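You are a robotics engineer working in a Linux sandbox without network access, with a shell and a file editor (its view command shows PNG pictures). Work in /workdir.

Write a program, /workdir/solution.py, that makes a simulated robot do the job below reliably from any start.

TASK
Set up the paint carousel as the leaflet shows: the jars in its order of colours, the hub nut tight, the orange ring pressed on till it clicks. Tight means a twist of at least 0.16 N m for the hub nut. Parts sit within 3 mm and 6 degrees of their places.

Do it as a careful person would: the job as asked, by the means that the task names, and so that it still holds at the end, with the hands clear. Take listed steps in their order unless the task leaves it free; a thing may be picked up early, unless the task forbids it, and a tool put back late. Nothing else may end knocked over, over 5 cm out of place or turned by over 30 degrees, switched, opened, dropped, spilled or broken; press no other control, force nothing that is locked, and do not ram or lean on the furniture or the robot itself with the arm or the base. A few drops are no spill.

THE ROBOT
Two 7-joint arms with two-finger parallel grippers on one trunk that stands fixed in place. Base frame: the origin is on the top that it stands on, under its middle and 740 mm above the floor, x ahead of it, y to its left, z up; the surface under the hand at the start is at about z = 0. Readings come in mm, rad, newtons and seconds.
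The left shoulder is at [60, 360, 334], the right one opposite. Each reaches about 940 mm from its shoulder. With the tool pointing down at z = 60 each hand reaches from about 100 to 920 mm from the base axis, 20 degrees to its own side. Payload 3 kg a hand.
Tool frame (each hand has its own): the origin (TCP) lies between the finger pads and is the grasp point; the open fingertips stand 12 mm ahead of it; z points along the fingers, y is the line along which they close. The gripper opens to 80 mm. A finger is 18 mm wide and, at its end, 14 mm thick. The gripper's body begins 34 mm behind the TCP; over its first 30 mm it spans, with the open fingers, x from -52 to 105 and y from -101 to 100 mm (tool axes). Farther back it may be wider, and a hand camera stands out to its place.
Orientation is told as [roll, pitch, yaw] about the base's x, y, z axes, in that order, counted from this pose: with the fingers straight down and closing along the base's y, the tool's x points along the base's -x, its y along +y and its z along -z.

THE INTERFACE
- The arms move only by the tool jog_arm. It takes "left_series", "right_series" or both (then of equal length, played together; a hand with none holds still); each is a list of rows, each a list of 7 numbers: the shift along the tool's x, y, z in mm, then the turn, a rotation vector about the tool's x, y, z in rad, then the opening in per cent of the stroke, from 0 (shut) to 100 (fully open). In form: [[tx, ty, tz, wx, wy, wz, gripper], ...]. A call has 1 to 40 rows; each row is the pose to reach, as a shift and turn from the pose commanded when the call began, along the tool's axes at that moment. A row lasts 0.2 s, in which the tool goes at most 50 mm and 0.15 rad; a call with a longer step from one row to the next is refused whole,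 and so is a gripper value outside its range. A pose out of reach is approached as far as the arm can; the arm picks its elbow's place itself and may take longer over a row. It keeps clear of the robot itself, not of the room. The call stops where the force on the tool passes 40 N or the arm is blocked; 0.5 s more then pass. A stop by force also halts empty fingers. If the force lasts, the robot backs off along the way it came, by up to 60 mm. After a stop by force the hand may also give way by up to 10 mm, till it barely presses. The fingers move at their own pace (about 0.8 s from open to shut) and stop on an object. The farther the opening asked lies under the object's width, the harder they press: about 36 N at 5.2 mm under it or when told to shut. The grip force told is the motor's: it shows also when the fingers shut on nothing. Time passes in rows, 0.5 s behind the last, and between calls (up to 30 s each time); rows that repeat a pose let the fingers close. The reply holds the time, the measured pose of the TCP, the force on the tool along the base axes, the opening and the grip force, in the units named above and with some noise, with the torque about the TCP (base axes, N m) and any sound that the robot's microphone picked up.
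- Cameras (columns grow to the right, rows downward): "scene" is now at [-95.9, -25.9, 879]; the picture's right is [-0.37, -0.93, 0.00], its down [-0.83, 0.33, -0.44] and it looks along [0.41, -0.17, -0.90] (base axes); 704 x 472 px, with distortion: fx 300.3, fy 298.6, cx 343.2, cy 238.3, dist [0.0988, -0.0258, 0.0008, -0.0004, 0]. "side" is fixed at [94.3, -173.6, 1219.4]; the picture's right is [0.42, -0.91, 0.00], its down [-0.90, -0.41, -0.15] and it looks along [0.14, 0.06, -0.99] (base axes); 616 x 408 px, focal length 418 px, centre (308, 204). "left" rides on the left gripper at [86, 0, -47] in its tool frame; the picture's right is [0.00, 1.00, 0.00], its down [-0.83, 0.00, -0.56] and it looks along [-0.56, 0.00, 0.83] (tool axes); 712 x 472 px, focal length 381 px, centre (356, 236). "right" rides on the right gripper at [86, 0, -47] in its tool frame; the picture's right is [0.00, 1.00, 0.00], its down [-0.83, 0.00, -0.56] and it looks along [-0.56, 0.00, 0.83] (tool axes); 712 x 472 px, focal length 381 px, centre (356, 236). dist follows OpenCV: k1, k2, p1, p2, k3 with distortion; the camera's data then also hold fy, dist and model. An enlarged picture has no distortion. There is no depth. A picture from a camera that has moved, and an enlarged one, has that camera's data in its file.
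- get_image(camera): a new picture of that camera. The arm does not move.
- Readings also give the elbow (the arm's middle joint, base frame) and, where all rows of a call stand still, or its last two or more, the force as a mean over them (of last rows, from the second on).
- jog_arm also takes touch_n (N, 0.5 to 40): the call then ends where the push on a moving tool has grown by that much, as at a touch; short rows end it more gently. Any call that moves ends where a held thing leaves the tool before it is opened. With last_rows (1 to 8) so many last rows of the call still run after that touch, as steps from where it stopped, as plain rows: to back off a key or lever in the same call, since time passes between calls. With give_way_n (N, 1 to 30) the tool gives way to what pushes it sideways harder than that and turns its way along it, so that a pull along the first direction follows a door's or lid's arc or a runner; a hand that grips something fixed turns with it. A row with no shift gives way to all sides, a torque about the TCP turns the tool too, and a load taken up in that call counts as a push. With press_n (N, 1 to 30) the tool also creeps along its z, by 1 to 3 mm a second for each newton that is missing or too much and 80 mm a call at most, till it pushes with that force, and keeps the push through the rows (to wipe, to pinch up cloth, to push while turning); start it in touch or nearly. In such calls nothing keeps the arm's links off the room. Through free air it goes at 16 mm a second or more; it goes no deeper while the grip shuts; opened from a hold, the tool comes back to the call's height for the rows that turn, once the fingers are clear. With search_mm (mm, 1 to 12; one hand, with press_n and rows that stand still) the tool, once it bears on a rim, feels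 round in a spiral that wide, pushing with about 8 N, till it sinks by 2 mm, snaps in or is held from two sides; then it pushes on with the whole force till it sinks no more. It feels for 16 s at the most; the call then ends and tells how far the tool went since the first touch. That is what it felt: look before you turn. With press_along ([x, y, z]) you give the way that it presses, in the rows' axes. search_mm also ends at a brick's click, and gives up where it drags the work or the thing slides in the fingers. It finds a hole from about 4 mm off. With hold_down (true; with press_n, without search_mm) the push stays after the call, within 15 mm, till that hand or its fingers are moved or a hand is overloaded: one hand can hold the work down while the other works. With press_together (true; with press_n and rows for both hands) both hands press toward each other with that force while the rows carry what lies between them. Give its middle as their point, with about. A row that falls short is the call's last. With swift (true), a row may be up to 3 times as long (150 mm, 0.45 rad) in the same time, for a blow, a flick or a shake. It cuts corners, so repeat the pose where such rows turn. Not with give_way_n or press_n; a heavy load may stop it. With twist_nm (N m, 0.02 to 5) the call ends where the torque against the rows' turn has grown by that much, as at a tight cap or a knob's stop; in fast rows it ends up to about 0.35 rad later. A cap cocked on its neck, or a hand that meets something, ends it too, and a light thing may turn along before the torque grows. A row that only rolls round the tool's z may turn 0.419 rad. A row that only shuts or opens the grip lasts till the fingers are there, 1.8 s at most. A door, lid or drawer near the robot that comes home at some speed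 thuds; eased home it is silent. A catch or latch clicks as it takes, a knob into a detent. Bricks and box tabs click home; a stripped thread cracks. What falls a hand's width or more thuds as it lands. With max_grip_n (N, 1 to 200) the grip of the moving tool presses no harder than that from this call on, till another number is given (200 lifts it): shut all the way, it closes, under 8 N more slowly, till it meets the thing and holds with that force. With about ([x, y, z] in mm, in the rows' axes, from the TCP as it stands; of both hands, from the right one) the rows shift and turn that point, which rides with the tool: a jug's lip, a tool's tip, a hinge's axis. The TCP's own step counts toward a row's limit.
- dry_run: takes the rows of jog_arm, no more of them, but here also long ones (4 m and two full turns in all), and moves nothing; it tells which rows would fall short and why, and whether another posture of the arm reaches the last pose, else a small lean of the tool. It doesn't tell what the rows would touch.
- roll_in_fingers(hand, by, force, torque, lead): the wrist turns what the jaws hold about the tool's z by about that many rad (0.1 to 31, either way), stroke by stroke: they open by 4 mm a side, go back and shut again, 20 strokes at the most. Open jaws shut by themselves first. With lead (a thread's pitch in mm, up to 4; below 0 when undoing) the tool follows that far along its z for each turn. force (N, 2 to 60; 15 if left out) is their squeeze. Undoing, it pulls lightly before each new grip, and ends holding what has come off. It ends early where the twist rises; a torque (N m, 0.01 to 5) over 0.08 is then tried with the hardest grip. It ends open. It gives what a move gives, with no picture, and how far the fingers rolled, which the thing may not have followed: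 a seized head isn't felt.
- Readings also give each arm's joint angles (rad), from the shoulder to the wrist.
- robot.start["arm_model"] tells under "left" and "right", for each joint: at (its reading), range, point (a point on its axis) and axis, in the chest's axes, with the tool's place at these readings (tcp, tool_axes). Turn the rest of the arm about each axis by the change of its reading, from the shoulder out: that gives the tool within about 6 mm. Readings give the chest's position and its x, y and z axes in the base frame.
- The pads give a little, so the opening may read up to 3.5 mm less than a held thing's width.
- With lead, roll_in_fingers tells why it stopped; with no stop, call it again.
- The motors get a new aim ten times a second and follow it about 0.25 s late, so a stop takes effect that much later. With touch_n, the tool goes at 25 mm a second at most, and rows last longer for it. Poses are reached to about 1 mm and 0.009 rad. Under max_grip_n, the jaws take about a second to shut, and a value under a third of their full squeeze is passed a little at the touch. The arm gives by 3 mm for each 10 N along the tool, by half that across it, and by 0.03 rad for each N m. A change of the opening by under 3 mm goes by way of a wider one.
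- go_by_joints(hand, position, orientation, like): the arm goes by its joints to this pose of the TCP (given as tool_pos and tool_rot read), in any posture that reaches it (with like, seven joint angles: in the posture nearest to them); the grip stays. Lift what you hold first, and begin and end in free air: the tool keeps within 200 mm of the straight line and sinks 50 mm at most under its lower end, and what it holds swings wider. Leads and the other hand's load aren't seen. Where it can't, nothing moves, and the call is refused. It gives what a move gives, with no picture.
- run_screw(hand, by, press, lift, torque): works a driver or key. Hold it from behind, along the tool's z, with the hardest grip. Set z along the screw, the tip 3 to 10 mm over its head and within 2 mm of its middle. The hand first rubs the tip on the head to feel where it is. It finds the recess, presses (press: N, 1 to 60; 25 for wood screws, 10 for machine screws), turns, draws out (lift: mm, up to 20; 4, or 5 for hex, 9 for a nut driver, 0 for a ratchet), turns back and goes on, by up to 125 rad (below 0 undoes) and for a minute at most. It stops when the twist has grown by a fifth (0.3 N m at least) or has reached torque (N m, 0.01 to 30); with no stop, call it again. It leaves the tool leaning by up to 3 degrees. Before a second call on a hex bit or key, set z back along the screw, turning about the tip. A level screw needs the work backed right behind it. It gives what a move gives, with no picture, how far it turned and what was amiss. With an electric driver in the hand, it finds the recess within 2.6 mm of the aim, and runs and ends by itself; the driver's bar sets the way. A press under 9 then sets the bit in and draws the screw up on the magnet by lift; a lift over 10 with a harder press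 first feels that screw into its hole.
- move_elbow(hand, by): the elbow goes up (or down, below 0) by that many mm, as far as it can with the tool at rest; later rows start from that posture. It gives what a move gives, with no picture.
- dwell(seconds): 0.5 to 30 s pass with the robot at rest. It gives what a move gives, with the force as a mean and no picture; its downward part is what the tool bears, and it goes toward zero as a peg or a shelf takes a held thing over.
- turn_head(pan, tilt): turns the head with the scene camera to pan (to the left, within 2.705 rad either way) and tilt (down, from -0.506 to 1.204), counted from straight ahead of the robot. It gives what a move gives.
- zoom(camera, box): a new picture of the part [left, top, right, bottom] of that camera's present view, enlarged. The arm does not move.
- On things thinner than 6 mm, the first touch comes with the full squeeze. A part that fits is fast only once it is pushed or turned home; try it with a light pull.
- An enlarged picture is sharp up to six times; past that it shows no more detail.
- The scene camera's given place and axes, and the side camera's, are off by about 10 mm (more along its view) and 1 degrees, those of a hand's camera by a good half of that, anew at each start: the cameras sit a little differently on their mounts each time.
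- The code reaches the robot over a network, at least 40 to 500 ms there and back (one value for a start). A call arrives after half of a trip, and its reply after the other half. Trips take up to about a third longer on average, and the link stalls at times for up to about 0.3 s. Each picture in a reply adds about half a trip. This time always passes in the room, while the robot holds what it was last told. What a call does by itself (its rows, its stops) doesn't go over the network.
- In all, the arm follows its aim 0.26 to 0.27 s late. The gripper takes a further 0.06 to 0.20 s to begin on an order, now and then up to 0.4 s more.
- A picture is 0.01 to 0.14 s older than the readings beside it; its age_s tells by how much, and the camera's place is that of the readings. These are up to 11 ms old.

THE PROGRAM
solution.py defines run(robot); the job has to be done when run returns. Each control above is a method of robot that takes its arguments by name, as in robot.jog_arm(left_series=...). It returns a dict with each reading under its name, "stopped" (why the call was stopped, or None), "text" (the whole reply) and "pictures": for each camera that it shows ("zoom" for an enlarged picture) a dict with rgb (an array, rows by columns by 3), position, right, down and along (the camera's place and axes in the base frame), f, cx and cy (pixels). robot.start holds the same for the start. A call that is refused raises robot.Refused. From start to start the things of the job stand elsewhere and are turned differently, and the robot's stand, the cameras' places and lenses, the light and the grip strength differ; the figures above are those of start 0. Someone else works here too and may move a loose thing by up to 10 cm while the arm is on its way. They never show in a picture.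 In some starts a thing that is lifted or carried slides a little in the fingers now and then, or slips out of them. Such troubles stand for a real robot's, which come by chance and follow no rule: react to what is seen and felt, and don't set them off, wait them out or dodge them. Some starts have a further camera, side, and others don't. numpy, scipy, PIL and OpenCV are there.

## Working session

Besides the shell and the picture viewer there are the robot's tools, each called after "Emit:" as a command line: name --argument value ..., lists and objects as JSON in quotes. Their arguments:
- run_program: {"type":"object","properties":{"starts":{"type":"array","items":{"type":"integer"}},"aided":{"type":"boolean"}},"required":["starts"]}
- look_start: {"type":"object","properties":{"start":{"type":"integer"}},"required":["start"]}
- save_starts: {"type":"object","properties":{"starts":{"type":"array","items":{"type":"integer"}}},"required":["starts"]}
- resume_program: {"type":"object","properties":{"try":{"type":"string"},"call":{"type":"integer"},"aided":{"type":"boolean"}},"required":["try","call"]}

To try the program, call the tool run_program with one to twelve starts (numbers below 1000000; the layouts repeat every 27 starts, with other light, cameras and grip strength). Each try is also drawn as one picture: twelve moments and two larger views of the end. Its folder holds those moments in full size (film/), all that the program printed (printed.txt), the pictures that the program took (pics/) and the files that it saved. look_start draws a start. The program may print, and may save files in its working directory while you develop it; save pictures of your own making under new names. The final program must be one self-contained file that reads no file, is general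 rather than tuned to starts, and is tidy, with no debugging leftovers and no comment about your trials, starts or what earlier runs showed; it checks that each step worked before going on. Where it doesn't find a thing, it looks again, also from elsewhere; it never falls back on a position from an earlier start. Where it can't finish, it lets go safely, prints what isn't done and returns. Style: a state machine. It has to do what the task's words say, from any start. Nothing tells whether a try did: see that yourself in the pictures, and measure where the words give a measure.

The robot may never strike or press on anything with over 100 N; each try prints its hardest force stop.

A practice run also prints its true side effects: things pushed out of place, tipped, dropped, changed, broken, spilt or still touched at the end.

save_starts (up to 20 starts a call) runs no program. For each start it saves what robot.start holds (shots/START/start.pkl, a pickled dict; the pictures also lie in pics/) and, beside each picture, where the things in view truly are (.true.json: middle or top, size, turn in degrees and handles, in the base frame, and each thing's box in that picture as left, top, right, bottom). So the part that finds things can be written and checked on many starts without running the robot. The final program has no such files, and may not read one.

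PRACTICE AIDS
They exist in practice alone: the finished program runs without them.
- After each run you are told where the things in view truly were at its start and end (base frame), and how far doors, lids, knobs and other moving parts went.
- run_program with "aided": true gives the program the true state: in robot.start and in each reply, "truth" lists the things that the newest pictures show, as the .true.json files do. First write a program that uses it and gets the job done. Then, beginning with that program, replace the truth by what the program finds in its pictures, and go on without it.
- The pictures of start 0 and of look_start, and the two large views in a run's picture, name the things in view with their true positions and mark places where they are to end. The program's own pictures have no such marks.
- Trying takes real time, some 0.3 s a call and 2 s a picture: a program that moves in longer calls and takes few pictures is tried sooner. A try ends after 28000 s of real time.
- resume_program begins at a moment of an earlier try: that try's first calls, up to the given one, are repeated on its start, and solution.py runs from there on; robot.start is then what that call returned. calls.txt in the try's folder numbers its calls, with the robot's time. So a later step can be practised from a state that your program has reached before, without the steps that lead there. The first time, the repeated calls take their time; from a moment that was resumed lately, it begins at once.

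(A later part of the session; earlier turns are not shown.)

```bash
cd /workdir && cat src/a_head.py src/b_geom.py src/f_arm.py
```

```text
"""Sets up the paint carousel as its leaflet shows.

Lengths are in mm, angles in rad, forces in N; poses are in the robot's base frame
unless said otherwise. The job is the state machine `Job` at the end of the file.
"""
import contextlib
import itertools
import re
from collections import Counter, namedtuple

import cv2
import numpy as np
from scipy.optimize import least_squares, linear_sum_assignment
from scipy.spatial.transform import Rotation


# ---------------------------------------------------------------- geometry

UP = np.array([0.0, 0.0, 1.0])
LEVEL = np.eye(3)
FINGERS_DOWN = np.diag([-1.0, 1.0, -1.0])


def wrap(angle, middle=0.0):
    return (angle - middle + np.pi) % (2 * np.pi) - np.pi + middle


def norm(v):
    return np.linalg.norm(v, axis=-1)


def unit(v):
    return v / np.maximum(norm(v), 1e-9)[..., None]


def heading(angle):
    """The level unit vector at that angle from the x axis."""
    return np.stack([np.cos(angle), np.sin(angle), np.zeros_like(angle)], -1)


def bearing_of(v):
    return np.arctan2(v[..., 1], v[..., 0])


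def turned(rotvec):
    return Rotation.from_rotvec(rotvec).as_matrix()


def rotvec_of(axes):
    return Rotation.from_matrix(axes).as_rotvec()


def spun(yaw):
    return turned(yaw * UP)


def tool_axes(roll, pitch, yaw):
    return Rotation.from_euler("xyz", [roll, pitch, yaw]).as_matrix() @ FINGERS_DOWN


def tool_angles(axes):
    return Rotation.from_matrix(axes @ FINGERS_DOWN).as_euler("xyz")


class Pose:
    """A place p and axes R (as columns); a * b is b taken in the frame of a."""

    def __init__(self, p, R=LEVEL):
        self.p, self.R = np.array(p, float), R

    def __mul__(self, other):
        return Pose(self.world(other.p), self.R @ other.R)

    def world(self, points):
        return np.asarray(points, float) @ self.R.T + self.p

    def local(self, points):
        return (np.asarray(points, float) - self.p) @ self.R

    def inverse(self):
        return Pose(-self.p @ self.R, self.R.T)

    def shifted(self, by):
        return Pose(self.p + by, self.R)

    def at_height(self, z):
        return Pose([self.p[0], self.p[1], z], self.R)

    @property
    def yaw(self):
        return bearing_of(self.R[:, 0])

    @property
    def lean(self):
        """The angle between its z axis and straight up."""
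        return np.arccos(np.clip(self.R[2, 2], -1, 1))


def circle(radius, z, centre=(0, 0), count=48):
    """Points and tangents of a level circle."""
    a = np.arange(count) * 2 * np.pi / count
    return radius * heading(a) + [centre[0], centre[1], z], heading(a + np.pi / 2)


def segment(a, b, count):
    """Points and tangents of a straight edge, without its ends."""
    a, b = np.asarray(a, float), np.asarray(b, float)
    along = np.linspace(0.1, 0.9, count)[:, None]
    return a + along * (b - a), np.tile(unit(b - a), (count, 1))


def joined(curves):
    return tuple(np.concatenate(column) for column in zip(*curves))


class Cylinder:
    """An upright round solid, less the cylinders `hollows`; its radius may grow to `top_radius`, its
    two ends be rounded by `fillets`. With `face` the edge between an end and the wall shows too."""

    def __init__(self, radius, z0, z1, centre=(0, 0), top_radius=None, fillets=(0, 0), face=False, hollows=()):
        self.radii, self.fillets, self.face, self.hollows = (radius, top_radius or radius), fillets, face, hollows
        self.centre = np.array([centre[0], centre[1], (z0 + z1) / 2])
        self.half = np.array([max(self.radii), max(self.radii), (z1 - z0) / 2])

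    def distance(self, points):
        d = points - self.centre
        across = np.hypot(d[..., 0], d[..., 1]) - self.half[0]
        along = np.abs(d[..., 2]) - self.half[2]
        outside = np.hypot(np.maximum(across, 0), np.maximum(along, 0))
        return outside + np.minimum(np.maximum(across, along), 0)

    def crossing(self, points, eye, margin):
        """The stretch of each line from a point (0) to the eye (1) that lies inside."""
        p, d = points - self.centre, eye - points + 1e-7
        a = d[:, 0] ** 2 + d[:, 1] ** 2
        b = (p[:, 0] * d[:, 0] + p[:, 1] * d[:, 1]) / a
        c = (p[:, 0] ** 2 + p[:, 1] ** 2 - (min(self.radii) + margin) ** 2) / a
        root = np.sqrt(np.maximum(b * b - c, 0))
        caps = (np.array([[-1], [1]]) * (self.half[2] + margin) - p[:, 2]) / d[:, 2]
        return np.maximum(np.maximum(-b - root, caps.min(0)), 0), np.minimum(np.minimum(-b + root, caps.max(0)), 1)

    def hides(self, points, eye):
        enter, leave = self.crossing(points, eye, -0.5 - 0.4 * max(self.fillets))
        hidden = enter < leave
        for hollow in self.hollows:
            into, out = hollow.crossing(points, eye, 0.5)
            hidden &= (enter < into) | (leave > out)
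        return hidden

    def rims(self):
        levels = zip(self.radii, self.centre[2] + self.half[2] * np.array([-1, 1]))
        return [circle(radius, z, self.centre, int(10 + radius)) for radius, z in levels]

    def contour(self, eye):
        """Points and tangents of the outline that is seen from `eye`."""
        e, half, curves = eye - self.centre, self.half[2], []
        for radius, fillet, side in zip(self.radii, self.fillets, (-1, 1)):
            points, tangents = circle(radius - fillet, side * (half - fillet), count=int(24 + radius))
            outward = unit(points * [1, 1, 0]) + side * UP
            normals = unit(np.cross(tangents, e - points))
            normals *= np.sign((normals * outward).sum(1))[:, None]
            wall_seen = ((e - points)[:, :2] * points[:, :2]).sum(1) > 0
            rim = wall_seen != (side * e[2] > half)
            curves.append(((points + fillet * normals)[rim], tangents[rim]))
            if self.face and side * e[2] > half:
                curves.append(((points + 0.7 * fillet * outward)[~rim] * [0.99, 0.99, 1], tangents[~rim]))
        if norm(e[:2]) > 1.5 * self.half[0]:
            spread = np.arccos(self.half[0] / norm(e[:2]))
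            for side in heading(bearing_of(e) + np.array([-spread, spread])):
                ends = self.radii[0] * side - half * UP, self.radii[1] * side + half * UP
                curves.append(segment(*ends, int(2 + half / 2)))
        points, tangents = joined(curves)
        return joined([(points + self.centre, tangents)] + [rim for hollow in self.hollows for rim in hollow.rims()])

    def skin(self):
        return joined(self.rims())[0][::2]


class Box:
    """A solid box from corner `low` to corner `high`, its top edges rounded by `fillet`.
    With `face` all edges of its top show."""

    def __init__(self, low, high, fillet=0.0, face=False):
        self.centre = (np.array(low, float) + high) / 2
        self.half = np.abs(np.array(high, float) - low) / 2
        self.fillet, self.face = fillet, face

    def distance(self, points):
        d = np.abs(points - self.centre) - self.half
        return norm(np.maximum(d, 0)) + np.minimum(d.max(-1), 0)

    def hides(self, points, eye):
        half = self.half - 0.5 - 0.4 * self.fillet
        walls = (np.array([-half, half])[:, None] - (points - self.centre)) / (eye - points + 1e-7)
        return np.maximum(walls.min(0).max(1), 0) < np.minimum(walls.max(0).min(1), 1)

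    def contour(self, eye):
        """Points and tangents of the outline that is seen from `eye`."""
        e, curves = eye - self.centre, [(np.zeros((0, 3)), np.zeros((0, 3)))]
        for (i, j), si, sj in itertools.product(((0, 1), (0, 2), (1, 2)), (-1, 1), (-1, 1)):
            seen = si * e[i] > self.half[i], sj * e[j] > self.half[j]
            outline = seen[0] != seen[1]
            if not (outline or self.face and j == 2 and all(seen)):
                continue
            k, outward = 3 - i - j, si * LEVEL[i] + sj * LEVEL[j]
            middle, arm = outward * self.half, LEVEL[k] * self.half[k]
            points, tangents = segment(middle - arm, middle + arm, int(2 + 2.5 * self.half[k] ** 0.5))
            if not outline:
                points -= 0.3 * self.fillet * outward
            elif outward[2] >= 0:
                normals = unit(np.cross(tangents, e - points))
                points += self.fillet * (normals * np.sign(normals @ outward)[:, None] - outward)
            curves.append((points, tangents))
        points, tangents = joined(curves)
        return points + self.centre, tangents

    def skin(self, step=14.0):
        lines = [np.linspace(-h, h, min(int(2 * h / step) + 2, 18)) for h in self.half]
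        grid = np.stack(np.meshgrid(*lines), -1).reshape(-1, 3)
        return grid[(np.abs(grid) > self.half - 1e-6).any(1)] + self.centre


class Shape:
    """Solids, and the marks (holes, dots, rims) on their upper faces."""

    def __init__(self, solids, marks=(), bulk=None):
        self.solids, self.marks, self.bulk = solids, list(marks), bulk or solids
        self.skin = np.concatenate([solid.skin() for solid in self.bulk])
        self.height = self.skin[:, 2].max()
        self.radius = norm(self.skin[:, :2]).max()

    def distance(self, points):
        return np.min([solid.distance(points) for solid in self.bulk], 0)

    def hides(self, points, eye):
        return np.any([solid.hides(points, eye) for solid in self.solids], 0)

    def edges(self, eye):
        marks = [mark for mark in self.marks if eye[2] > mark[0][0, 2] + 10]
        points, tangents = joined([solid.contour(eye) for solid in self.solids] + marks)
        seen = ~self.hides(points, eye)
        return points[seen], tangents[seen]


def resting(shape, spot, axes):
    """The pose with these axes in which a shape touches the table, its middle over that spot."""
    return Pose(spot - shape.height / 2 * axes[:, 2], axes).at_height(-(shape.skin @ axes[2]).min())


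class Body:
    """A shape at a pose."""

    def __init__(self, shape, pose):
        self.shape, self.pose = shape, pose

    def distance(self, points):
        return self.shape.distance(self.pose.local(points))

    def hides(self, points, eye):
        return self.shape.hides(self.pose.local(points), self.pose.local(eye))

    def skin(self):
        return self.pose.world(self.shape.skin)

    @property
    def middle(self):
        return self.pose.world(self.shape.height / 2 * UP)


# ---------------------------------------------------------------- the arms

class Trouble(Exception):
    """A step did not go as planned."""


def subdivided(path, step, turn=0.13):
    """The poses after the first of a path, at most `step` and `turn` apart."""
    poses = []
    for a, b in zip(path, path[1:]):
        rotation = rotvec_of(a.R.T @ b.R)
        count = int(max(norm(b.p - a.p) / step, norm(rotation) / turn)) + 1
        poses += [Pose(a.p + share * (b.p - a.p), a.R @ turned(share * rotation))
                  for share in np.arange(1, count + 1) / count]
    return poses


def offset(a, b):
    """How far apart two poses are: distance and angle."""
    return norm(a.p - b.p), norm(rotvec_of(a.R.T @ b.R))


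def wrist_of(pose):
    return pose.world(-250 * UP)


def camera_pose(target, distance, yaw, pitch=0.0):
    """The tool's pose from which its camera looks at that point."""
    axes = tool_axes(0, pitch, yaw)
    return Pose(target - axes @ (distance * CAMERA_AIM + CAMERA_PLACE), axes)


class Arm:
    """One arm with its gripper and camera."""

    STROKE = 80.0
    WRIST_MIDDLE, WRIST_SPAN = -0.785, 2.86  # of the left arm; the right one is its mirror image

    def __init__(self, robot, side):
        self.robot, self.side, self.reply = robot, side, robot.start
        self.sign = 1 if side == "left" else -1
        self.shoulder = np.array([60.0, 360.0 * self.sign, 0.0])
        self.rest = self.from_polar([484, 1.05 * self.sign, 410, 0, 0, 0])
        self.lens, self.aim, self.sounds = Lens(), self.STROKE, []
        self.balked = []  # places of the wrist that it fell short of

    def read(self, name):
        return np.array(self.reply[f"{self.side}_{name}"])

    @property
    def pose(self):
        return Pose(self.read("tool_pos"), tool_axes(*self.read("tool_rot")))

    @property
    def opening(self):
        return float(self.read("opening"))

    @property
    def free_turn(self):
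        """How far the wrist can still turn clockwise."""
        return self.WRIST_SPAN + self.sign * (self.read("joint angles")[6] - self.WRIST_MIDDLE)

    def polar(self, pose):
        """Radius and azimuth about the shoulder, height, roll, pitch and the wrist's turn."""
        d, (roll, pitch, yaw) = pose.p - self.shoulder, tool_angles(pose.R)
        azimuth = bearing_of(d)
        return np.array([norm(d[:2]), azimuth, d[2], roll, pitch,
                         wrap(yaw - azimuth, self.WRIST_MIDDLE * self.sign)])

    def from_polar(self, polar):
        radius, azimuth, z, roll, pitch, wrist = polar
        return Pose(self.shoulder + radius * heading(azimuth) + z * UP, tool_axes(roll, pitch, wrist + azimuth))

    def swing(self, stops):
        """A path round the shoulder, after the first of these poses; the wrist stays within its range."""
        path, polars = [], [self.polar(stop) for stop in stops]
        for a, b in zip(polars, polars[1:]):
            count = int(max(abs(b[1] - a[1]) / 0.4, abs(b[5] - a[5]) / 1.5)) + 1
            path += [self.from_polar(a + (b - a) * (k + 1) / count) for k in range(count)]
        return path

    def series(self, rows):
        return {f"{self.side}_series": [[*map(float, row), 100 * self.aim / self.STROKE] for row in rows]}

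    def rows_through(self, poses):
        rows, turn, back = [], np.zeros(3), self.pose.inverse()
        for pose in poses:
            local = back * pose
            ways = rotvec_of(local.R) + 2 * np.pi * np.arange(-1, 2)[:, None] * unit(rotvec_of(local.R))
            turn = ways[norm(ways - turn).argmin()]
            rows.append([*local.p, *turn])
        return rows

    def note(self, reply):
        self.reply = reply
        self.sounds += re.findall(r"heard: (.*)", reply["text"])
        return reply["stopped"]

    def jog(self, rows, **options):
        """Plays rows of shift and turn; returns why they stopped early, if they did."""
        try:
            return self.note(self.robot.jog_arm(**self.series(rows), **options))
        except self.robot.Refused as refusal:
            raise Trouble(f"the {self.side} arm refused to move: {refusal}") from refusal

    def rehearse(self, path):
        try:
            return self.robot.dry_run(**self.series(self.rows_through(path)))["text"]
        except self.robot.Refused:
            return "it would fall short"

    def can_follow(self, path):
        return "fall short" not in self.rehearse(path)

    def can_reach(self, pose):
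        """Whether any posture reaches that pose."""
        verdict = self.rehearse([pose])
        return "fall short" not in verdict or "another posture of the arm reaches" in verdict

    def jump(self, pose):
        """Goes to a pose by the joints, into the posture with the elbow upright, if it can.
        At rest the shoulder is swivelled, which turns its bulge out of the other arm's way."""
        radius, azimuth, z, _, _, wrist = self.polar(pose)
        shoulder, elbow = (radius - 470) / 370 - (z - 190) / 800, 2.45 - (radius - 470) / 245 - (z - 190) / 800
        swivel = 1.5 if pose is self.rest else 0.0
        like = [-azimuth * self.sign - swivel, shoulder, swivel, elbow, 0, np.pi - shoulder - elbow, wrist * self.sign]
        try:
            self.note(self.robot.go_by_joints(hand=self.side, position=pose.p.tolist(), like=[float(q) for q in like],
                                              orientation=tool_angles(pose.R).tolist()))
        except self.robot.Refused:
            return False
        return offset(self.pose, pose)[0] < 10

    def follow(self, path, step=42.0, **options):
        """Moves along a path; returns why it stopped early, if it did."""
        while path:
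            poses = subdivided([self.pose, *path], step)
            now, path = poses[:38], poses[38:]
            stopped = self.jog(self.rows_through(now + now[-1:]), **options)
            if stopped:
                return stopped
            distance, angle = offset(self.pose, now[-1])
            if distance > 12 or angle > 0.06:
                self.balked.append(wrist_of(now[-1]))
                raise Trouble(f"the {self.side} arm fell short of its aim")
        return None

    def go(self, path, step=42.0, **options):
        stopped = self.follow(path, step, **options)
        if stopped:
            raise Trouble(f"the {self.side} arm was stopped: {stopped}")

    def lower(self, pose, back=UP):
        """Feels its way to a pose, in stages that take out the arm's error; tells how far short it ended."""
        for rise, step in ((30, 10.0), (13, 5.0), (0, 2.0)):
            stage = pose.shifted(rise * back)
            if (self.pose.p - stage.p) @ back > 1 and self.follow([stage], step, touch_n=4):
                break
        return (self.pose.p - pose.p) @ back

    def twist(self, angle, pitch=0.0, step=0.25, **options):
        """Turns clockwise about the tool's z, sinking as along a thread of that pitch."""
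        angles = np.linspace(0, angle, int(abs(angle) / step) + 2)[1:]
        return self.jog([(0, 0, pitch * a / (2 * np.pi), 0, 0, a) for a in [*angles, angle, angle]], **options)

    def press(self, force, **options):
        """Pushes down with that force, on the spot."""
        if self.pose.R[2, 2] > -0.999:
            options["press_along"] = [float(v) for v in -UP @ self.pose.R]
        return self.jog([np.zeros(6)] * 8, press_n=force, **options)

    def open(self, width):
        self.aim = min(width, self.STROKE)
        self.jog([np.zeros(6)])

    def shut(self, force):
        self.aim = 0.0
        self.jog([np.zeros(6)] * 2, max_grip_n=force)

    def look(self):
        picture = self.robot.get_image(camera=self.side)["pictures"][self.side]
        return View(picture, self.pose, self.opening, self.lens)

    def enlarge(self, view, point, span):
        """A closer picture of what the present view shows within `span` of a point."""
        half = np.minimum(span / view.scale(point) * view.size / view.size[1], view.size / 2)
        middle = np.clip(view.project(point), half, view.size - half)
        box = [int(v) for v in (*(middle - half), *(middle + half))]
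        return View(self.robot.zoom(camera=self.side, box=box)["pictures"]["zoom"], view.tool, self.opening, self.lens)
```

```bash
cd /workdir && cat src/d_vision.py; cat dev/suffix.py; cat dev/drop.py; cat dev/lib.py
```

```text
# ---------------------------------------------------------------- pictures

CAMERA_PLACE = np.array([86.0, 0.0, -47.0])  # in the tool's frame
CAMERA_AIM = np.array([-0.5627, 0.0, 0.8267])
MOUNT_PLAY = np.array([12.0, 12.0, 30.0, 12.0, 12.0, 12.0])  # how freely a mount's fit may stray


def finger_shape(opening):
    """The two fingers in the tool's frame."""
    return Shape([Box((-x, side * (opening / 2 + inner), z0), (x, side * (opening / 2 + outer), z1))
                  for side in (-1, 1)
                  for x, inner, outer, z0, z1 in ((9, 0, 14.5, -6, 12), (10.5, 2, 21, -15, -6),
                                                  (10.5, 9, 26, -34, -15))])


class Lens:
    """What is learned about a hand's camera: how it sits on its mount, how it shows the table."""

    def __init__(self):
        self.mount = Pose([0, 0, 0])
        self.table = None


class View:
    """One picture of a hand's camera. Colours are `tones`: logarithms, relative to the table,
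    of (green, red / green, blue / green)."""

    def __init__(self, picture, tool, opening, lens):
        axes = np.array([picture["right"], picture["down"], picture["along"]], float).T
        self.nominal = Pose(tool.world(CAMERA_PLACE), Rotation.from_matrix(axes).as_matrix())
        self.tool, self.lens = tool, lens
        self.fingers = Body(finger_shape(opening), tool)
        self.focus, self.centre = picture["f"], np.array([picture["cx"], picture["cy"]]) - 0.5
        self.image = cv2.GaussianBlur(picture["rgb"].astype(np.float32), (0, 0), 0.7)
        self.size = np.array(self.image.shape[1::-1])
        self.clear = 1 - self.cover([self.fingers], 6)
        self.tones = self.measure_tones()
        chroma = norm(self.tones[..., 1:] / np.float32([0.06, 0.07]))
        self.table = np.clip(2 - chroma, 0, 1) * np.clip(5 + 5 * self.tones[..., 0], 0, 1)

    def measure_tones(self):
        red, green, blue = cv2.split(np.log(self.image + 6))
        tones = cv2.merge([green, red - green, blue - green])
        sample = tones[::4, ::4][self.clear[::4, ::4] > 0]
        if self.lens.table is None:
            self.lens.table = self.commonest_warm_tone(sample)
        like = sample[norm(sample[:, 1:] - self.lens.table[1:]) < 0.05]
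        if len(like) > 0.03 * len(sample):
            self.lens.table = np.float32([np.percentile(like[:, 0], 60), *self.lens.table[1:]])
        return tones - self.lens.table

    @staticmethod
    def commonest_warm_tone(sample):
        bright = sample[sample[:, 0] > np.percentile(sample[:, 0], 70) - 0.35]
        warmth = bright[:, 1] - bright[:, 2]
        guesses = bright[warmth >= np.percentile(warmth, 40)][::50]
        support = [(norm(bright[::5, 1:] - guess[1:]) < 0.03).sum() for guess in guesses]
        return np.median(bright[norm(bright[:, 1:] - guesses[np.argmax(support), 1:]) < 0.05], 0)

    @property
    def camera(self):
        return self.nominal * self.lens.mount

    def project(self, points):
        d = self.camera.local(points)
        return d[..., :2] / np.maximum(d[..., 2:], 1) * self.focus + self.centre

    def on_level(self, pixels, z):
        camera, pixels = self.camera, np.asarray(pixels, float)
        rays = np.concatenate([(pixels - self.centre) / self.focus, np.ones_like(pixels[..., :1])], -1)
        rays = rays @ camera.R.T
        return camera.p + rays * (z - camera.p[2]) / np.minimum(rays[..., 2:], -0.05)

    def scale(self, point):
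        """Millimetres per pixel there."""
        return max(self.camera.local(point)[2], 30) / self.focus

    def cover(self, bodies, grow=0):
        """A mask of the pixels that these bodies cover."""
        mask = np.zeros(self.size[::-1], np.uint8)
        for body in bodies:
            for solid in body.shape.solids:
                points = body.pose.world(solid.skin())
                points = points[self.camera.local(points)[:, 2] > 5]
                if len(points) > 2:
                    hull = cv2.convexHull(np.int32(np.round(self.project(points))))
                    cv2.fillConvexPoly(mask, hull, 1)
        return cv2.dilate(mask, np.ones((2 * grow + 1,) * 2, np.uint8)).astype(np.float32)

    @staticmethod
    def read(layer, pixels):
        grid = np.float32(pixels).reshape(-1, pixels.shape[-2], 2)
        values = cv2.remap(layer, grid, None, cv2.INTER_LINEAR)
        return values.reshape(pixels.shape[:-1] + layer.shape[2:])

    def shows(self, points, blockers=()):
        """Which points lie in the picture with nothing known in front of them."""
        pixels = self.project(points)
        seen = ((pixels > 4) & (pixels < self.size - 5)).all(1)
        for body in [self.fingers, *blockers]:
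            seen &= ~body.hides(points, self.camera.p)
        return seen

    def find_edges(self, points, tangents, reach, layer=None):
        """The nearest strong edge within `reach` pixels across each point of a curve:
        its pixel, its normal and whether there is one."""
        pixels = self.project(points)
        along = unit(self.project(points + 0.1 * tangents) - pixels)
        normals = along[:, ::-1] * [1, -1]
        offsets = np.arange(-reach - 1, reach + 1.01, 0.5)
        line = pixels[:, None] + offsets[:, None] * normals[:, None]
        layer = self.image if layer is None else 100 * layer
        profile = sum(self.read(layer, line + k * along[:, None]) for k in (-1.5, 0, 1.5)) / 3
        slope = norm((profile[:, 2:] - profile[:, :-2]).reshape(len(points), len(offsets) - 2, -1))
        offsets = offsets[1:-1]
        best = np.clip((slope * np.exp(-0.5 * (offsets / reach) ** 2)).argmax(1), 1, len(offsets) - 2)
        before, peak, after = (slope[np.arange(len(points)), best + k] for k in (-1, 0, 1))
        shift = 0.5 * (before - after) / np.minimum(before - 2 * peak + after, -1e-6)
        found = (peak >= before) & (peak >= after) & (peak > 4)
        return pixels + (offsets[best] + 0.5 * np.clip(shift, -1, 1))[:, None] * normals, normals, found


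Fit = namedtuple("Fit", "pose quality count")
SLIDE, SLIDE_AND_SPIN, IN_SPACE = (0, 1), (0, 1, 5), (0, 1, 2, 3, 4)


def nudged(pose, change, about):
    """The pose shifted by change[:3] and turned by change[3:] / 50 in the frame `about`."""
    turn = turned(about.R @ change[3:] / 50)
    return Pose(about.p + about.R @ change[:3] + turn @ (pose.p - about.p), turn @ pose.R)


def gather_edges(view, shape, pose, reach, blockers=(), layer=None):
    """Matches a shape's edges with the picture's; also tells how many were looked for."""
    points, tangents = shape.edges(pose.local(view.camera.p))
    seen = view.shows(pose.world(points), blockers)
    if seen.sum() < 8:
        return None
    points, scale = points[seen], view.scale(pose.world(points[seen].mean(0)))
    pixels, normals, found = view.find_edges(pose.world(points), tangents[seen] @ pose.R.T,
                                             max(2.0, reach / scale), layer)
    return view, points[found], pixels[found], normals[found], scale, len(points)


def edge_gaps(matches, pose):
    return np.concatenate([((view.project(pose.world(points)) - pixels) * normals).sum(1) * scale
                           for view, points, pixels, normals, scale, _ in matches])


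def softened(gaps, scale):
    """The gaps with the wild ones made harmless to a least-squares fit."""
    return np.sign(gaps) * scale * np.sqrt(np.log1p((gaps / scale) ** 2))


def edge_quality(matches, pose):
    limits = np.concatenate([np.full(len(m[1]), 0.45 + 0.6 * m[4]) for m in matches])
    count = sum(m[5] for m in matches)
    return Fit(pose, (np.abs(edge_gaps(matches, pose)) < limits).sum() / count, count)


def fit_pose(views, shape, pose, freedoms, reaches=(4, 2, 1), blockers=(), about=None):
    """Moves a shape along those freedoms (x, y, z, turns about them; in the frame `about`,
    else level at its middle) until its edges lie on the pictures' edges."""
    select = np.eye(6)[list(freedoms)]
    for reach in reaches:
        matches = [m for m in (gather_edges(v, shape, pose, reach, blockers) for v in views) if m]
        if not matches:
            return Fit(pose, 0.0, 0)
        frame, start = about or Pose(Body(shape, pose).middle), pose

        def gaps(x):
            return np.append(softened(edge_gaps(matches, nudged(start, x @ select, frame)), reach / 4), 0.05 * x)

        x = least_squares(gaps, np.zeros(len(select)), max_nfev=8).x
        pose = nudged(start, x @ select, frame)
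    return edge_quality(matches, pose)


def fit_mount(views, lens, base, blockers=()):
    """Fits a camera's mount and the base's pose together to that camera's pictures of the base."""
    plate = Shape([BASE.solids[0]])
    stages = [(plate, reach) for reach in (22, 14, 8)] + [(BASE, reach) for reach in (4, 3, 2, 1.5, 1, 1)]
    mount, spin = np.zeros(6), np.eye(6)[list(SLIDE_AND_SPIN)]
    for shape, reach in stages:
        start = base
        hiding = [Body(Shape(BASE.solids[1:]), base), *blockers] if shape is plate else blockers
        matches = [gather_edges(v, shape, base, reach, hiding, v.table if shape is plate else None)
                   for v in views]
        matches = [m for m in matches if m]
        if not matches:
            return Fit(base, 0.0, 0)

        def gaps(x):
            lens.mount = Pose(x[:3], turned(x[3:6] / 500))
            pose = nudged(start, x[6:] @ spin, Pose(start.p))
            return np.append(softened(edge_gaps(matches, pose), reach / 4), reach * x[:6] / MOUNT_PLAY)

        x = least_squares(gaps, np.append(mount, [0, 0, 0]), max_nfev=12).x
        gaps(x)
        mount, base = x[:6], nudged(start, x[6:] @ spin, Pose(start.p))
    return edge_quality(matches, base)


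# ---- dev only
import pickle as _pk, time as _tm, builtins as _bi, traceback as _tb
np.set_printoptions(precision=2,suppress=True,linewidth=200,legacy='1.25')
_LOG=open('log.txt','w'); _T0=_tm.time(); _N=[0]; _JOB=[None]
def print(*a): _bi.print(*a,file=_LOG,flush=True)
class _Spy:
    def __init__(s,r): s.r=r; s.start=r.start; s.Refused=r.Refused; s.last=r.start; s.n=0; s.dry=0
    def __getattr__(s,name):
        def call(**k):
            if _tm.time()-_T0>3300: raise RuntimeError('WATCHDOG')
            try: r=getattr(s.r,name)(**k)
            except s.r.Refused as e: print('    REFUSED',name,str(e)[:200]); raise
            s.n+=1
            if name=='dry_run':
                s.dry+=1
                if 'fall short' in r['text']: print('    dry',len(list(k.values())[0]),r['text'][r['text'].index('fall short'):][:230].replace('\n',' '))
            elif name in('get_image','zoom'):
                pic=list(r['pictures'].values())[0]; _N[0]+=1
                e=dict(hand=k['camera'],pic=pic,truth=r.get('truth'),read={a:b for a,b in s.last.items() if a not in('pictures','text','truth','arm_model')},tag=_JOB[0].tag if _JOB[0] else '',name=getattr(_JOB[0],'name',None))
                ok,e['png']=cv2.imencode('.png',pic['rgb']); e['pic']={a:b for a,b in pic.items() if a!='rgb'}
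                with open('views.pkl','ab') as f: _pk.dump(e,f)
                n=e['name']; TN={'thrust bearing':'bearing','rinse cup':'cup','brush scrubber':'scrubber','hub nut':'nut','blotting block':'sponge','splash ring':'ring'}
                t=[t for t in e['truth'] or [] if TN.get(t['name'],t['name'].split()[0])==n]; h=k['camera']
                print('    pic',_N[0]-1,h,*[('TRUE',x['centre'],x['yaw'],x['tilt'],'in tool',Pose(s.last[h+'_tool_pos'],tool_axes(*s.last[h+'_tool_rot'])).local(x['centre']).round(1).tolist()) for x in t])
            else:
                s.last=r; h=k.get('hand') or ('left' if 'left_series' in k else 'right')
                x=[l for l in r['text'].split('\n') if l.startswith(('heard','stopped')) or 'out of reach' in l]
                print('   ',s.n,r['clock'],name[:3],h[0],len(k.get(h+'_series',[])),{a:b for a,b in k.items() if 'series' not in a and a not in('like','position','orientation','hand')} or '',r[h+'_tool_pos'],r[h+'_tool_rot'],'F',r[h+'_contact_force'],'Mz',r[h+'_moment'][2],'o',r[h+'_opening'],'q3',r[h+'_joint angles'][2],*[l[:130] for l in x])
            return r
        return call
def _wrap(name):
    f=getattr(Job,name)
    def g(self,*a,**k):
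        if _tm.time()-_T0>3300: raise RuntimeError('WATCHDOG')
        self.tag=name; print(name.upper(),getattr(self,'name',''),'real %.0f'%(_tm.time()-_T0))
        try: return f(self,*a,**k)
        except Trouble as e: print('  TROUBLE',e); raise
    g.__name__=name; setattr(Job,name,g)
for _n in 'wake survey calibrate locate choose plan make_room approach grasp carry align put_back seat set_down thread tighten snap_on release verify verify_aside search recover inspect centre finish'.split():
    if hasattr(Job,_n): _wrap(_n)
def run(robot):
    spy=_Spy(robot); j=_JOB[0]=Job(spy); j.tag=''
    try: j.run()
    except Exception: print(_tb.format_exc()); _bi.print('CRASH',_tb.format_exc()[-300:])
    finally: _pk.dump({h:(a.lens.mount.p,a.lens.mount.R,a.lens.table) for h,a in zip(('left','right'),j.arms)}|{'base':j.room.base and (j.room.base.p,j.room.base.R)},open('state.pkl','wb'))
    _bi.print('left:',j.room.waiting(),dict(j.troubles)); print('END calls',spy.n,'dry',spy.dry,'real %.0f'%(_tm.time()-_T0))

# ---- experiment: drop parts on the way
import os as _os
_S=int(_os.getcwd().split('start')[-1]); _RNG=np.random.default_rng(_S); _DROPPED=Counter()
_carry=Job.carry
def carry(self):
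    n=self.name
    if self.aside or _DROPPED[n]>=_PLAN.get(n,0): return _carry(self)
    _DROPPED[n]+=1; arm=self.arm; top,hover,_=self.move.ladder
    arm.go([hover],step=20.0)
    P=subdivided([arm.pose,top]+self.move.route,30.0)
    near=[k for k,p in enumerate(P) if BASE.distance(self.room.base.local(p.at_height(3).p))<(113 if n=='turntable' else 10) or norm((p.p-self.room.base.p)[:2])<135]
    k=max(int(_RNG.choice(near))-2,0); print('DROP',n,k,len(P),P[k].p,P[min(k+2,len(P)-1)].p-self.room.base.p)
    if k>30: arm.go(P[:k-20],step=31.); P=P[k-20:]; k=20
    Q=(P+P[-1:]*6)[:k+6]; rows=arm.rows_through(Q)
    arm.note(arm.robot.jog_arm(**{arm.side+'_series':[[*map(float,r),0 if j<k else min(100,(self.grip.width+16)/.8)] for j,r in enumerate(Q and rows)]}))
    arm.jog([np.zeros(6)]*2)
    raise Trouble('dropped on purpose')
Job.carry=carry
_PLAN={'bearing':1,'turntable':1,'nut':1,'sponge':1,'cup':1,'scrubber':1,'ring':1}|{JARS[k]:1 for k in _RNG.choice(12,4,replace=False)}
import os,sys,glob,pickle,time
os.environ['OMP_NUM_THREADS']='1'; os.environ['OPENBLAS_NUM_THREADS']='1'
for f in sorted(glob.glob('/workdir/src/*.py')): exec(compile(open(f).read(),f,'exec'))
from PIL import Image
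np.set_printoptions(precision=2,suppress=True,linewidth=200)
def mkview(e,lens):
    h=e['hand']; r=e['read']; return View(e['pic'],Pose(r[h+'_tool_pos'],tool_axes(*r[h+'_tool_rot'])),r[h+'_opening'],lens[h])
def lenses(): return {'left':Lens(),'right':Lens()}
def draw(v,bodies,k=1,blockers=()):
    im=cv2.resize(np.uint8(v.image),None,fx=k,fy=k,interpolation=cv2.INTER_CUBIC)
    for b in bodies:
        P,_=b.shape.edges(b.pose.local(v.camera.p)); P=b.pose.world(P); P=P[v.shows(P,blockers)] if len(P) else P
        for u in v.project(P): cv2.circle(im,tuple(np.round((u+.5)*k-.5).astype(int)),1,(0,255,0),-1)
    return im
def sheet(ims,cols,name='/workdir/v/a.png',scale=1):
    ims=[cv2.resize(np.uint8(i if i.ndim==3 else np.dstack([i]*3)),None,fx=scale,fy=scale,interpolation=cv2.INTER_AREA) for i in ims]
    h=max(i.shape[0] for i in ims); w=max(i.shape[1] for i in ims); M=np.zeros((h*((len(ims)+cols-1)//cols),w*cols,3),np.uint8)
    for k,i in enumerate(ims): M[k//cols*h:k//cols*h+i.shape[0],k%cols*w:k%cols*w+i.shape[1]]=i
    Image.fromarray(M).save(name)
def load(run):
    L=[]
    with open(f'/workdir/runs/{run}/views.pkl','rb') as f:
        while True:
            try: e=pickle.load(f)
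            except EOFError: return L
            e['pic']['rgb']=cv2.imdecode(e.pop('png'),1); L.append(e)
def calibrated(run):
    s=pickle.load(open(f'/workdir/runs/{run}/state.pkl','rb')); le=lenses()
    for h in le: le[h].mount=Pose(*s[h][:2]); le[h].table=s[h][2]
    return le,Pose(*s['base'])
TN={'thrust bearing':'bearing','rinse cup':'cup','brush scrubber':'scrubber','hub nut':'nut','blotting block':'sponge','splash ring':'ring'}
def truths(e):
    return {TN.get(t['name'],t['name'].split()[0]):t for t in e['truth'] or []}
def tpose(t,n):
    yaw=np.radians(t['yaw'])-(np.pi/2 if n=='turntable' else 0)
    return Pose(np.array(t['centre'])-SHAPES[n].height/2*UP,spun(yaw))
```

```bash
cd /workdir && cat dev/fl.sh; dev/fl.sh 031_start65 | cut -c1-220 | head -80; cat /tmp/t10.py; cat /tmp/t8.py; cat /tmp/t21.py
```

```text
#!/bin/sh
# flow of a run
grep -n -E '^[A-Za-z]' runs/$1/log.txt | grep -v -E ':(APPROACH|GRASP|CARRY|ALIGN|SEAT|RELEASE|VERIFY|CHOOSE|RECOVER|SET_DOWN|WAKE|SURVEY|CALIB|LOCATE|THREAD|TIGHTEN)' | awk -F: '{printf "%s:%s | ", $1,substr($2$3,1,60)}' | sed -E 's/ real [0-9]+//g; s/PLAN /P /g' | cut -c1-${2:-2500}; echo
35:SEARCH teal | 131:teal it is not to be seen anywhere | 132:FINISH teal | 134:Not done bearing, turntable, nut, red, orange, yellow, green | 135:END calls 73 dry 22 | 

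exec(open('/workdir/dev/lib.py').read())
run=sys.argv[1]; L=load(run); le,base=calibrated(run)
print(' '.join('%d:%s/%s'%(i,e['tag'][:3],(e['name'] or '')[:3]) for i,e in enumerate(L)))
ims=[]
for i in map(int,sys.argv[2:]):
    e=L[i]; v=mkview(e,le); im=e['pic']['rgb'].copy(); cv2.putText(im,'%d %s %s'%(i,e['tag'],e['name']),(5,20),0,.6,(255,0,0),2); ims.append(im)
sheet(ims,3,scale=.8)
exec(open('/workdir/dev/lib.py').read())
D,TR=pickle.load(open('/tmp/tones.pkl','rb'))
class R: start={}
import builtins
pr=builtins.print; print=lambda *a:None
def fake(self,picks,travel):
    c,pick,puts=picks[0]; self.c=c; return (self,pick,puts[0][1]*held_in(pick,self.part.pose))
Planner.search=fake
Job.use=lambda s,a:setattr(s,'arm',a)
for s in map(int,sys.argv[1:]):
    run=f'026_start{s}'; le,base=calibrated(run); P=pickle.load(open(f'runs/{run}/parts.pkl','rb')); V=[mkview(e,le) for e in load(run)[:4]]
    if s==38: P['teal']=(TR[s]['teal'][0],LEVEL)
    j=Job(R); j.views=V; room=j.room; room.base=base
    room.cards=[Body(Shape([Box((0,-w/2,0),(2,w/2,h))],bulk=[Box((0,-w/2,-60),(140,w/2,h))]),Pose(*c)) for c,(w,h,l) in zip(P.pop('cards'),CARDS)]
    room.parts={n:Pose(*v) for n,v in P.items()}; t=time.time(); out=[]; st=j.choose
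    try:
      while st!=j.inspect:
        st=st()
        if st==j.approach:
            p,pick,g=j.move; room.parts[j.name]=g
            if not j.aside: room.mounted.add(j.name)
            if j.aside or p.c>9: out.append('%s %s t%.1f c%.0f%s'%(j.name,p.arm.side[0],tool_angles(pick.R)[1],p.c,' ->%d,%d'%tuple(g.p[:2]) if j.aside else ''))
            st=j.choose
    except GiveUp as e: out.append(str(e))
    pr(s,'%.0fs'%(time.time()-t),' | '.join(out))
exec(open('/workdir/dev/lib.py').read())
for run,name,i,spot in [('029_start28','white',16,(441,420,18)),('029_start28','white',27,(407,358,21)),('029_start28','white',38,(520,21,17)),('029_start28','white',60,(520,21,17)),('029_start29','scrubber',16,(450,490,13)),('029_start29','cup',38,(561,551,26)),('029_start29','cup',49,(339,540,28)),('029_start31','black',14,(428,336,21))]:
    L=load(run); le,base=calibrated(run); print(name,i)
    examine([mkview(L[i+2*k],le) for k in range(3)],name,np.array(spot,float)+[3,-2,0],[])
```

```bash
cd /workdir && cat dev/kin0.py dev/selfc.py; ls shots runs | tr '\n' ' '
```

```text
def skew_rot(axis, q):
    K=np.array([[0,-axis[2],axis[1]],[axis[2],0,-axis[0]],[-axis[1],axis[0],0]])
    return np.eye(3)+np.sin(q)[:,None,None]*K+(1-np.cos(q))[:,None,None]*(K@K)
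class Kin:
    def __init__(s,start,h):
        m=start['arm_model'][h]; c=np.array(start['chest position'])
        s.at=np.array(m['at']); s.lo,s.hi=np.array(m['range']).T
        s.pt=np.array(m['point'])+c; s.ax=np.array(m['axis'],float); s.ax/=np.linalg.norm(s.ax,axis=1)[:,None]
        s.tcp=np.array(m['tcp'])+c; s.Rt=np.array(m['tool_axes']).T; s.side=1 if h=='left' else -1
    def fk(s,q):
        q=np.atleast_2d(q); n=len(q); R=np.tile(np.eye(3),(n,1,1)); t=np.zeros((n,3)); P=[];A=[]
        for j in range(7):
            P.append(R@s.pt[j]+t); A.append(R@s.ax[j])
            R=R@skew_rot(s.ax[j],q[:,j]-s.at[j]); t=P[-1]-R@s.pt[j]
        return R@s.tcp+t,R@s.Rt,np.stack(P,1),np.stack(A,1)
    def ik(s,p,R,q3,q=None,it=25):
        p=np.atleast_2d(p).astype(float); R=R.reshape(-1,3,3); n=len(p)
        if q is None:
            az=-s.side*np.arctan2(p[:,1]-s.pt[0,1],p[:,0]-s.pt[0,0])
            q=np.tile([0,0.1,0,2.2,0,0.85,0.],(n,1)); q[:,0]=az-q3; q[:,2]=q3
            _,R1,_,_=s.fk(q); D=R1.transpose(0,2,1)@R
            a=np.arctan2(D[:,1,0]-D[:,0,1],D[:,0,0]+D[:,1,1])*np.sign(s.ax[6]@s.Rt[:,2])
            mid=(s.lo[6]+s.hi[6])/2; q[:,6]=(a-mid+np.pi)%(2*np.pi)-np.pi+mid
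        q=q.copy(); free=[0,1,3,4,5,6]
        for i in range(it):
            p1,R1,P,A=s.fk(q)
            e=np.concatenate([(p-p1)/300,Rot.from_matrix(R@R1.transpose(0,2,1)).as_rotvec()],1)
            J=np.concatenate([np.cross(A,p1[:,None]-P)/300,A],2)[:,free].transpose(0,2,1)
            d=np.linalg.solve(J.transpose(0,2,1)@J+1e-3*np.eye(6),(J.transpose(0,2,1)@e[:,:,None]))[:,:,0]
            d*=np.minimum(1,0.5/np.maximum(np.abs(d).max(1),1e-9))[:,None]
            q[:,free]+=d; q=np.clip(q,s.lo,s.hi)
        ok=(np.linalg.norm(e[:,:3],axis=1)*300<1)&(np.linalg.norm(e[:,3:],axis=1)<0.005)
        return q,ok
def jgo(b,h,p,rpy,q3s=(0,-.4,.4,-.8,.8,-1.2,1.2)):
    k=Kin(b.r.start,h); R=rot_of(rpy); n=len(q3s)
    q,ok=k.ik(np.tile(p,(n,1)),np.tile(R,(n,1,1)),np.array(q3s))
    for qi in q[ok]:
        try:
            t0=b.last['clock']
            r=b.call('go_by_joints',hand=h,position=[float(x) for x in p],orientation=[float(x) for x in rpy],like=[float(x) for x in qi])
            print('  like',np.round(qi,2),'got',r[h+'_joint angles'],'err',np.round(np.array(r[h+'_tool_pos'])-p,1),'dt',round(r['clock']-t0,1))
            return r
        except b.r.Refused as e: print('  refused',np.round(qi,2),e)
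    print('  NO WAY',h,p,rpy,ok)
def jview(b,h,P,dist,yaw,pitch=0,size=None,tag=''):
    R=rot_of([0,pitch,yaw]); c=np.array(P,float)-dist*(R@np.array([-.5627,0,.8267]))
    p=c-R@np.array([86,0,-47.])
    if jgo(b,h,p,[0,pitch,yaw]) is None: return
    rd=b.call('dwell',seconds=0.5)
    r=b.call('get_image',camera=h) if size is None else b.zoom_at(h,P,size)
    pic=list(r['pictures'].values())[0]
    b.log.append(dict(hand=h,tag=tag,pic=pic,truth=r.get('truth'),read={k:v for k,v in rd.items() if k not in('pictures','text')}))
    pickle.dump(b.log,open('log.pkl','wb'))
exec(open('dev/base0.py').read()); exec(open('dev/kin0.py').read())
np.set_printoptions(precision=2,suppress=True,linewidth=200)
st=pickle.load(open('shots/0/start.pkl','rb')); K={h:Kin(st,h) for h in('left','right')}
def unit(v): return v/np.linalg.norm(v,axis=-1,keepdims=True)
def balls(k,q):
    p,R,P,A=k.fk(q); s=-k.side
    S,U,E,W,F=P[:,1],P[:,2],P[:,3],P[:,4],P[:,6]; a2=A[:,1]*s;a4=A[:,3]*s;a6=A[:,5]*s; f=A[:,4]*s; z=R[:,:,2]; up=np.array([0,0,1.])
    near=[(S-up*170,60),(S-up*110-a2*20,60),(S-up*50-a2*55,58),(S-a2*75,57),(S,57),(S+a2*75,57),(S+.2*(U-S)+a2*55,58),(S+.4*(U-S)+a2*15,60),(S+.6*(U-S),58)]
    mid=[(S+.8*(U-S),58),(E+a4*55,57),(E-a4*55,57),(W-f*290,58),(W-f*220,56),(W-f*165+a6*35,48)]
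    far=[(W-f*110+a6*80,32),(W-f*60+a6*85,36),(W+a6*75,55),(W,54),(F-z*115,52),(F-z*75,48),(F-z*35,48)]
    far+=[(p+R@np.array([x,y,zz]),r) for x,y,zz,r in [(0,y,zz,26) for y in(-76,-38,0,38,76) for zz in(-58,-85)]+[(82,0,-55,24),(45,0,-65,24),(-28,0,-60,24),(0,45,-12,14),(0,-45,-12,14)]]
    f=lambda L:(np.stack([c for c,r in L],1),np.array([r for c,r in L]))
    return f(near),f(mid),f(far)
def gap(a,b):
    d=np.linalg.norm(a[0][:,:,None]-b[0][:,None],axis=-1)-a[1][:,None]-b[1]; d=d.reshape(len(d),-1); return d.min(1),np.unravel_index(d.argmin(1),(len(a[1]),len(b[1])))
S=pickle.load(open('runs/009_start0/S.pkl','rb'))
for s in S:
    h=s['h']; o='left' if h=='right' else 'right'
    n,m,f=balls(K[h],np.array([s['q']])); no,mo,fo=balls(K[o],np.array([s['qo']]))
    pole=(np.array([[[-7-.183*(z-104),0,z] for z in range(104,900,20)]]),np.full(40,14.))
    b0=lambda sg:(np.array([[[60,sg*360,70],[0,sg*360,60],[-30,sg*360,50]]]),np.array([75,85,80.]))
    cat=lambda *a:(np.concatenate([x[0] for x in a],1),np.concatenate([x[1] for x in a]))
    g=[gap(f,n),gap(cat(m,f),pole),gap(f,b0(K[h].side)),gap(cat(m,f),cat(no,mo,b0(K[o].side)))]
    if h=='right' or 'other' in str(s['why']): print(h[0],np.round(s['p']),[(int(x[0][0]),int(x[1][0][0]),int(x[1][1][0])) for x in g],'other' if 'other' in str(s['why']) else 'body' if 'body' in str(s['why']) else 'joint')
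runs: 002_start0 003_start0 004_start0 005_start0 006_start0 007_start0 008_start0 009_start0 010_start0 010_start11 010_start4 010_start8 011_start0 012_start0 013_start0 014_start0 015_start0 016_start0 017_start0 018_start0 019_start0 020_start0 021_start0 022_start0 023_start0 024_start0 025_start0 026_start27 026_start28 026_start29 026_start30 026_start31 026_start32 026_start33 026_start34 026_start35 026_start36 026_start37 026_start38 027_start0 027_start4 028_start1 028_start2 028_start3 028_start5 028_start6 028_start7 028_start8 028_start9 029_start27 029_start28 029_start29 029_start31 030_start0 030_start1 030_start7 030_start8 031_start54 031_start56 031_start58 031_start65  shots: 0 1 10 11 12 13 2 3 4 5 6 7 8 9 
```

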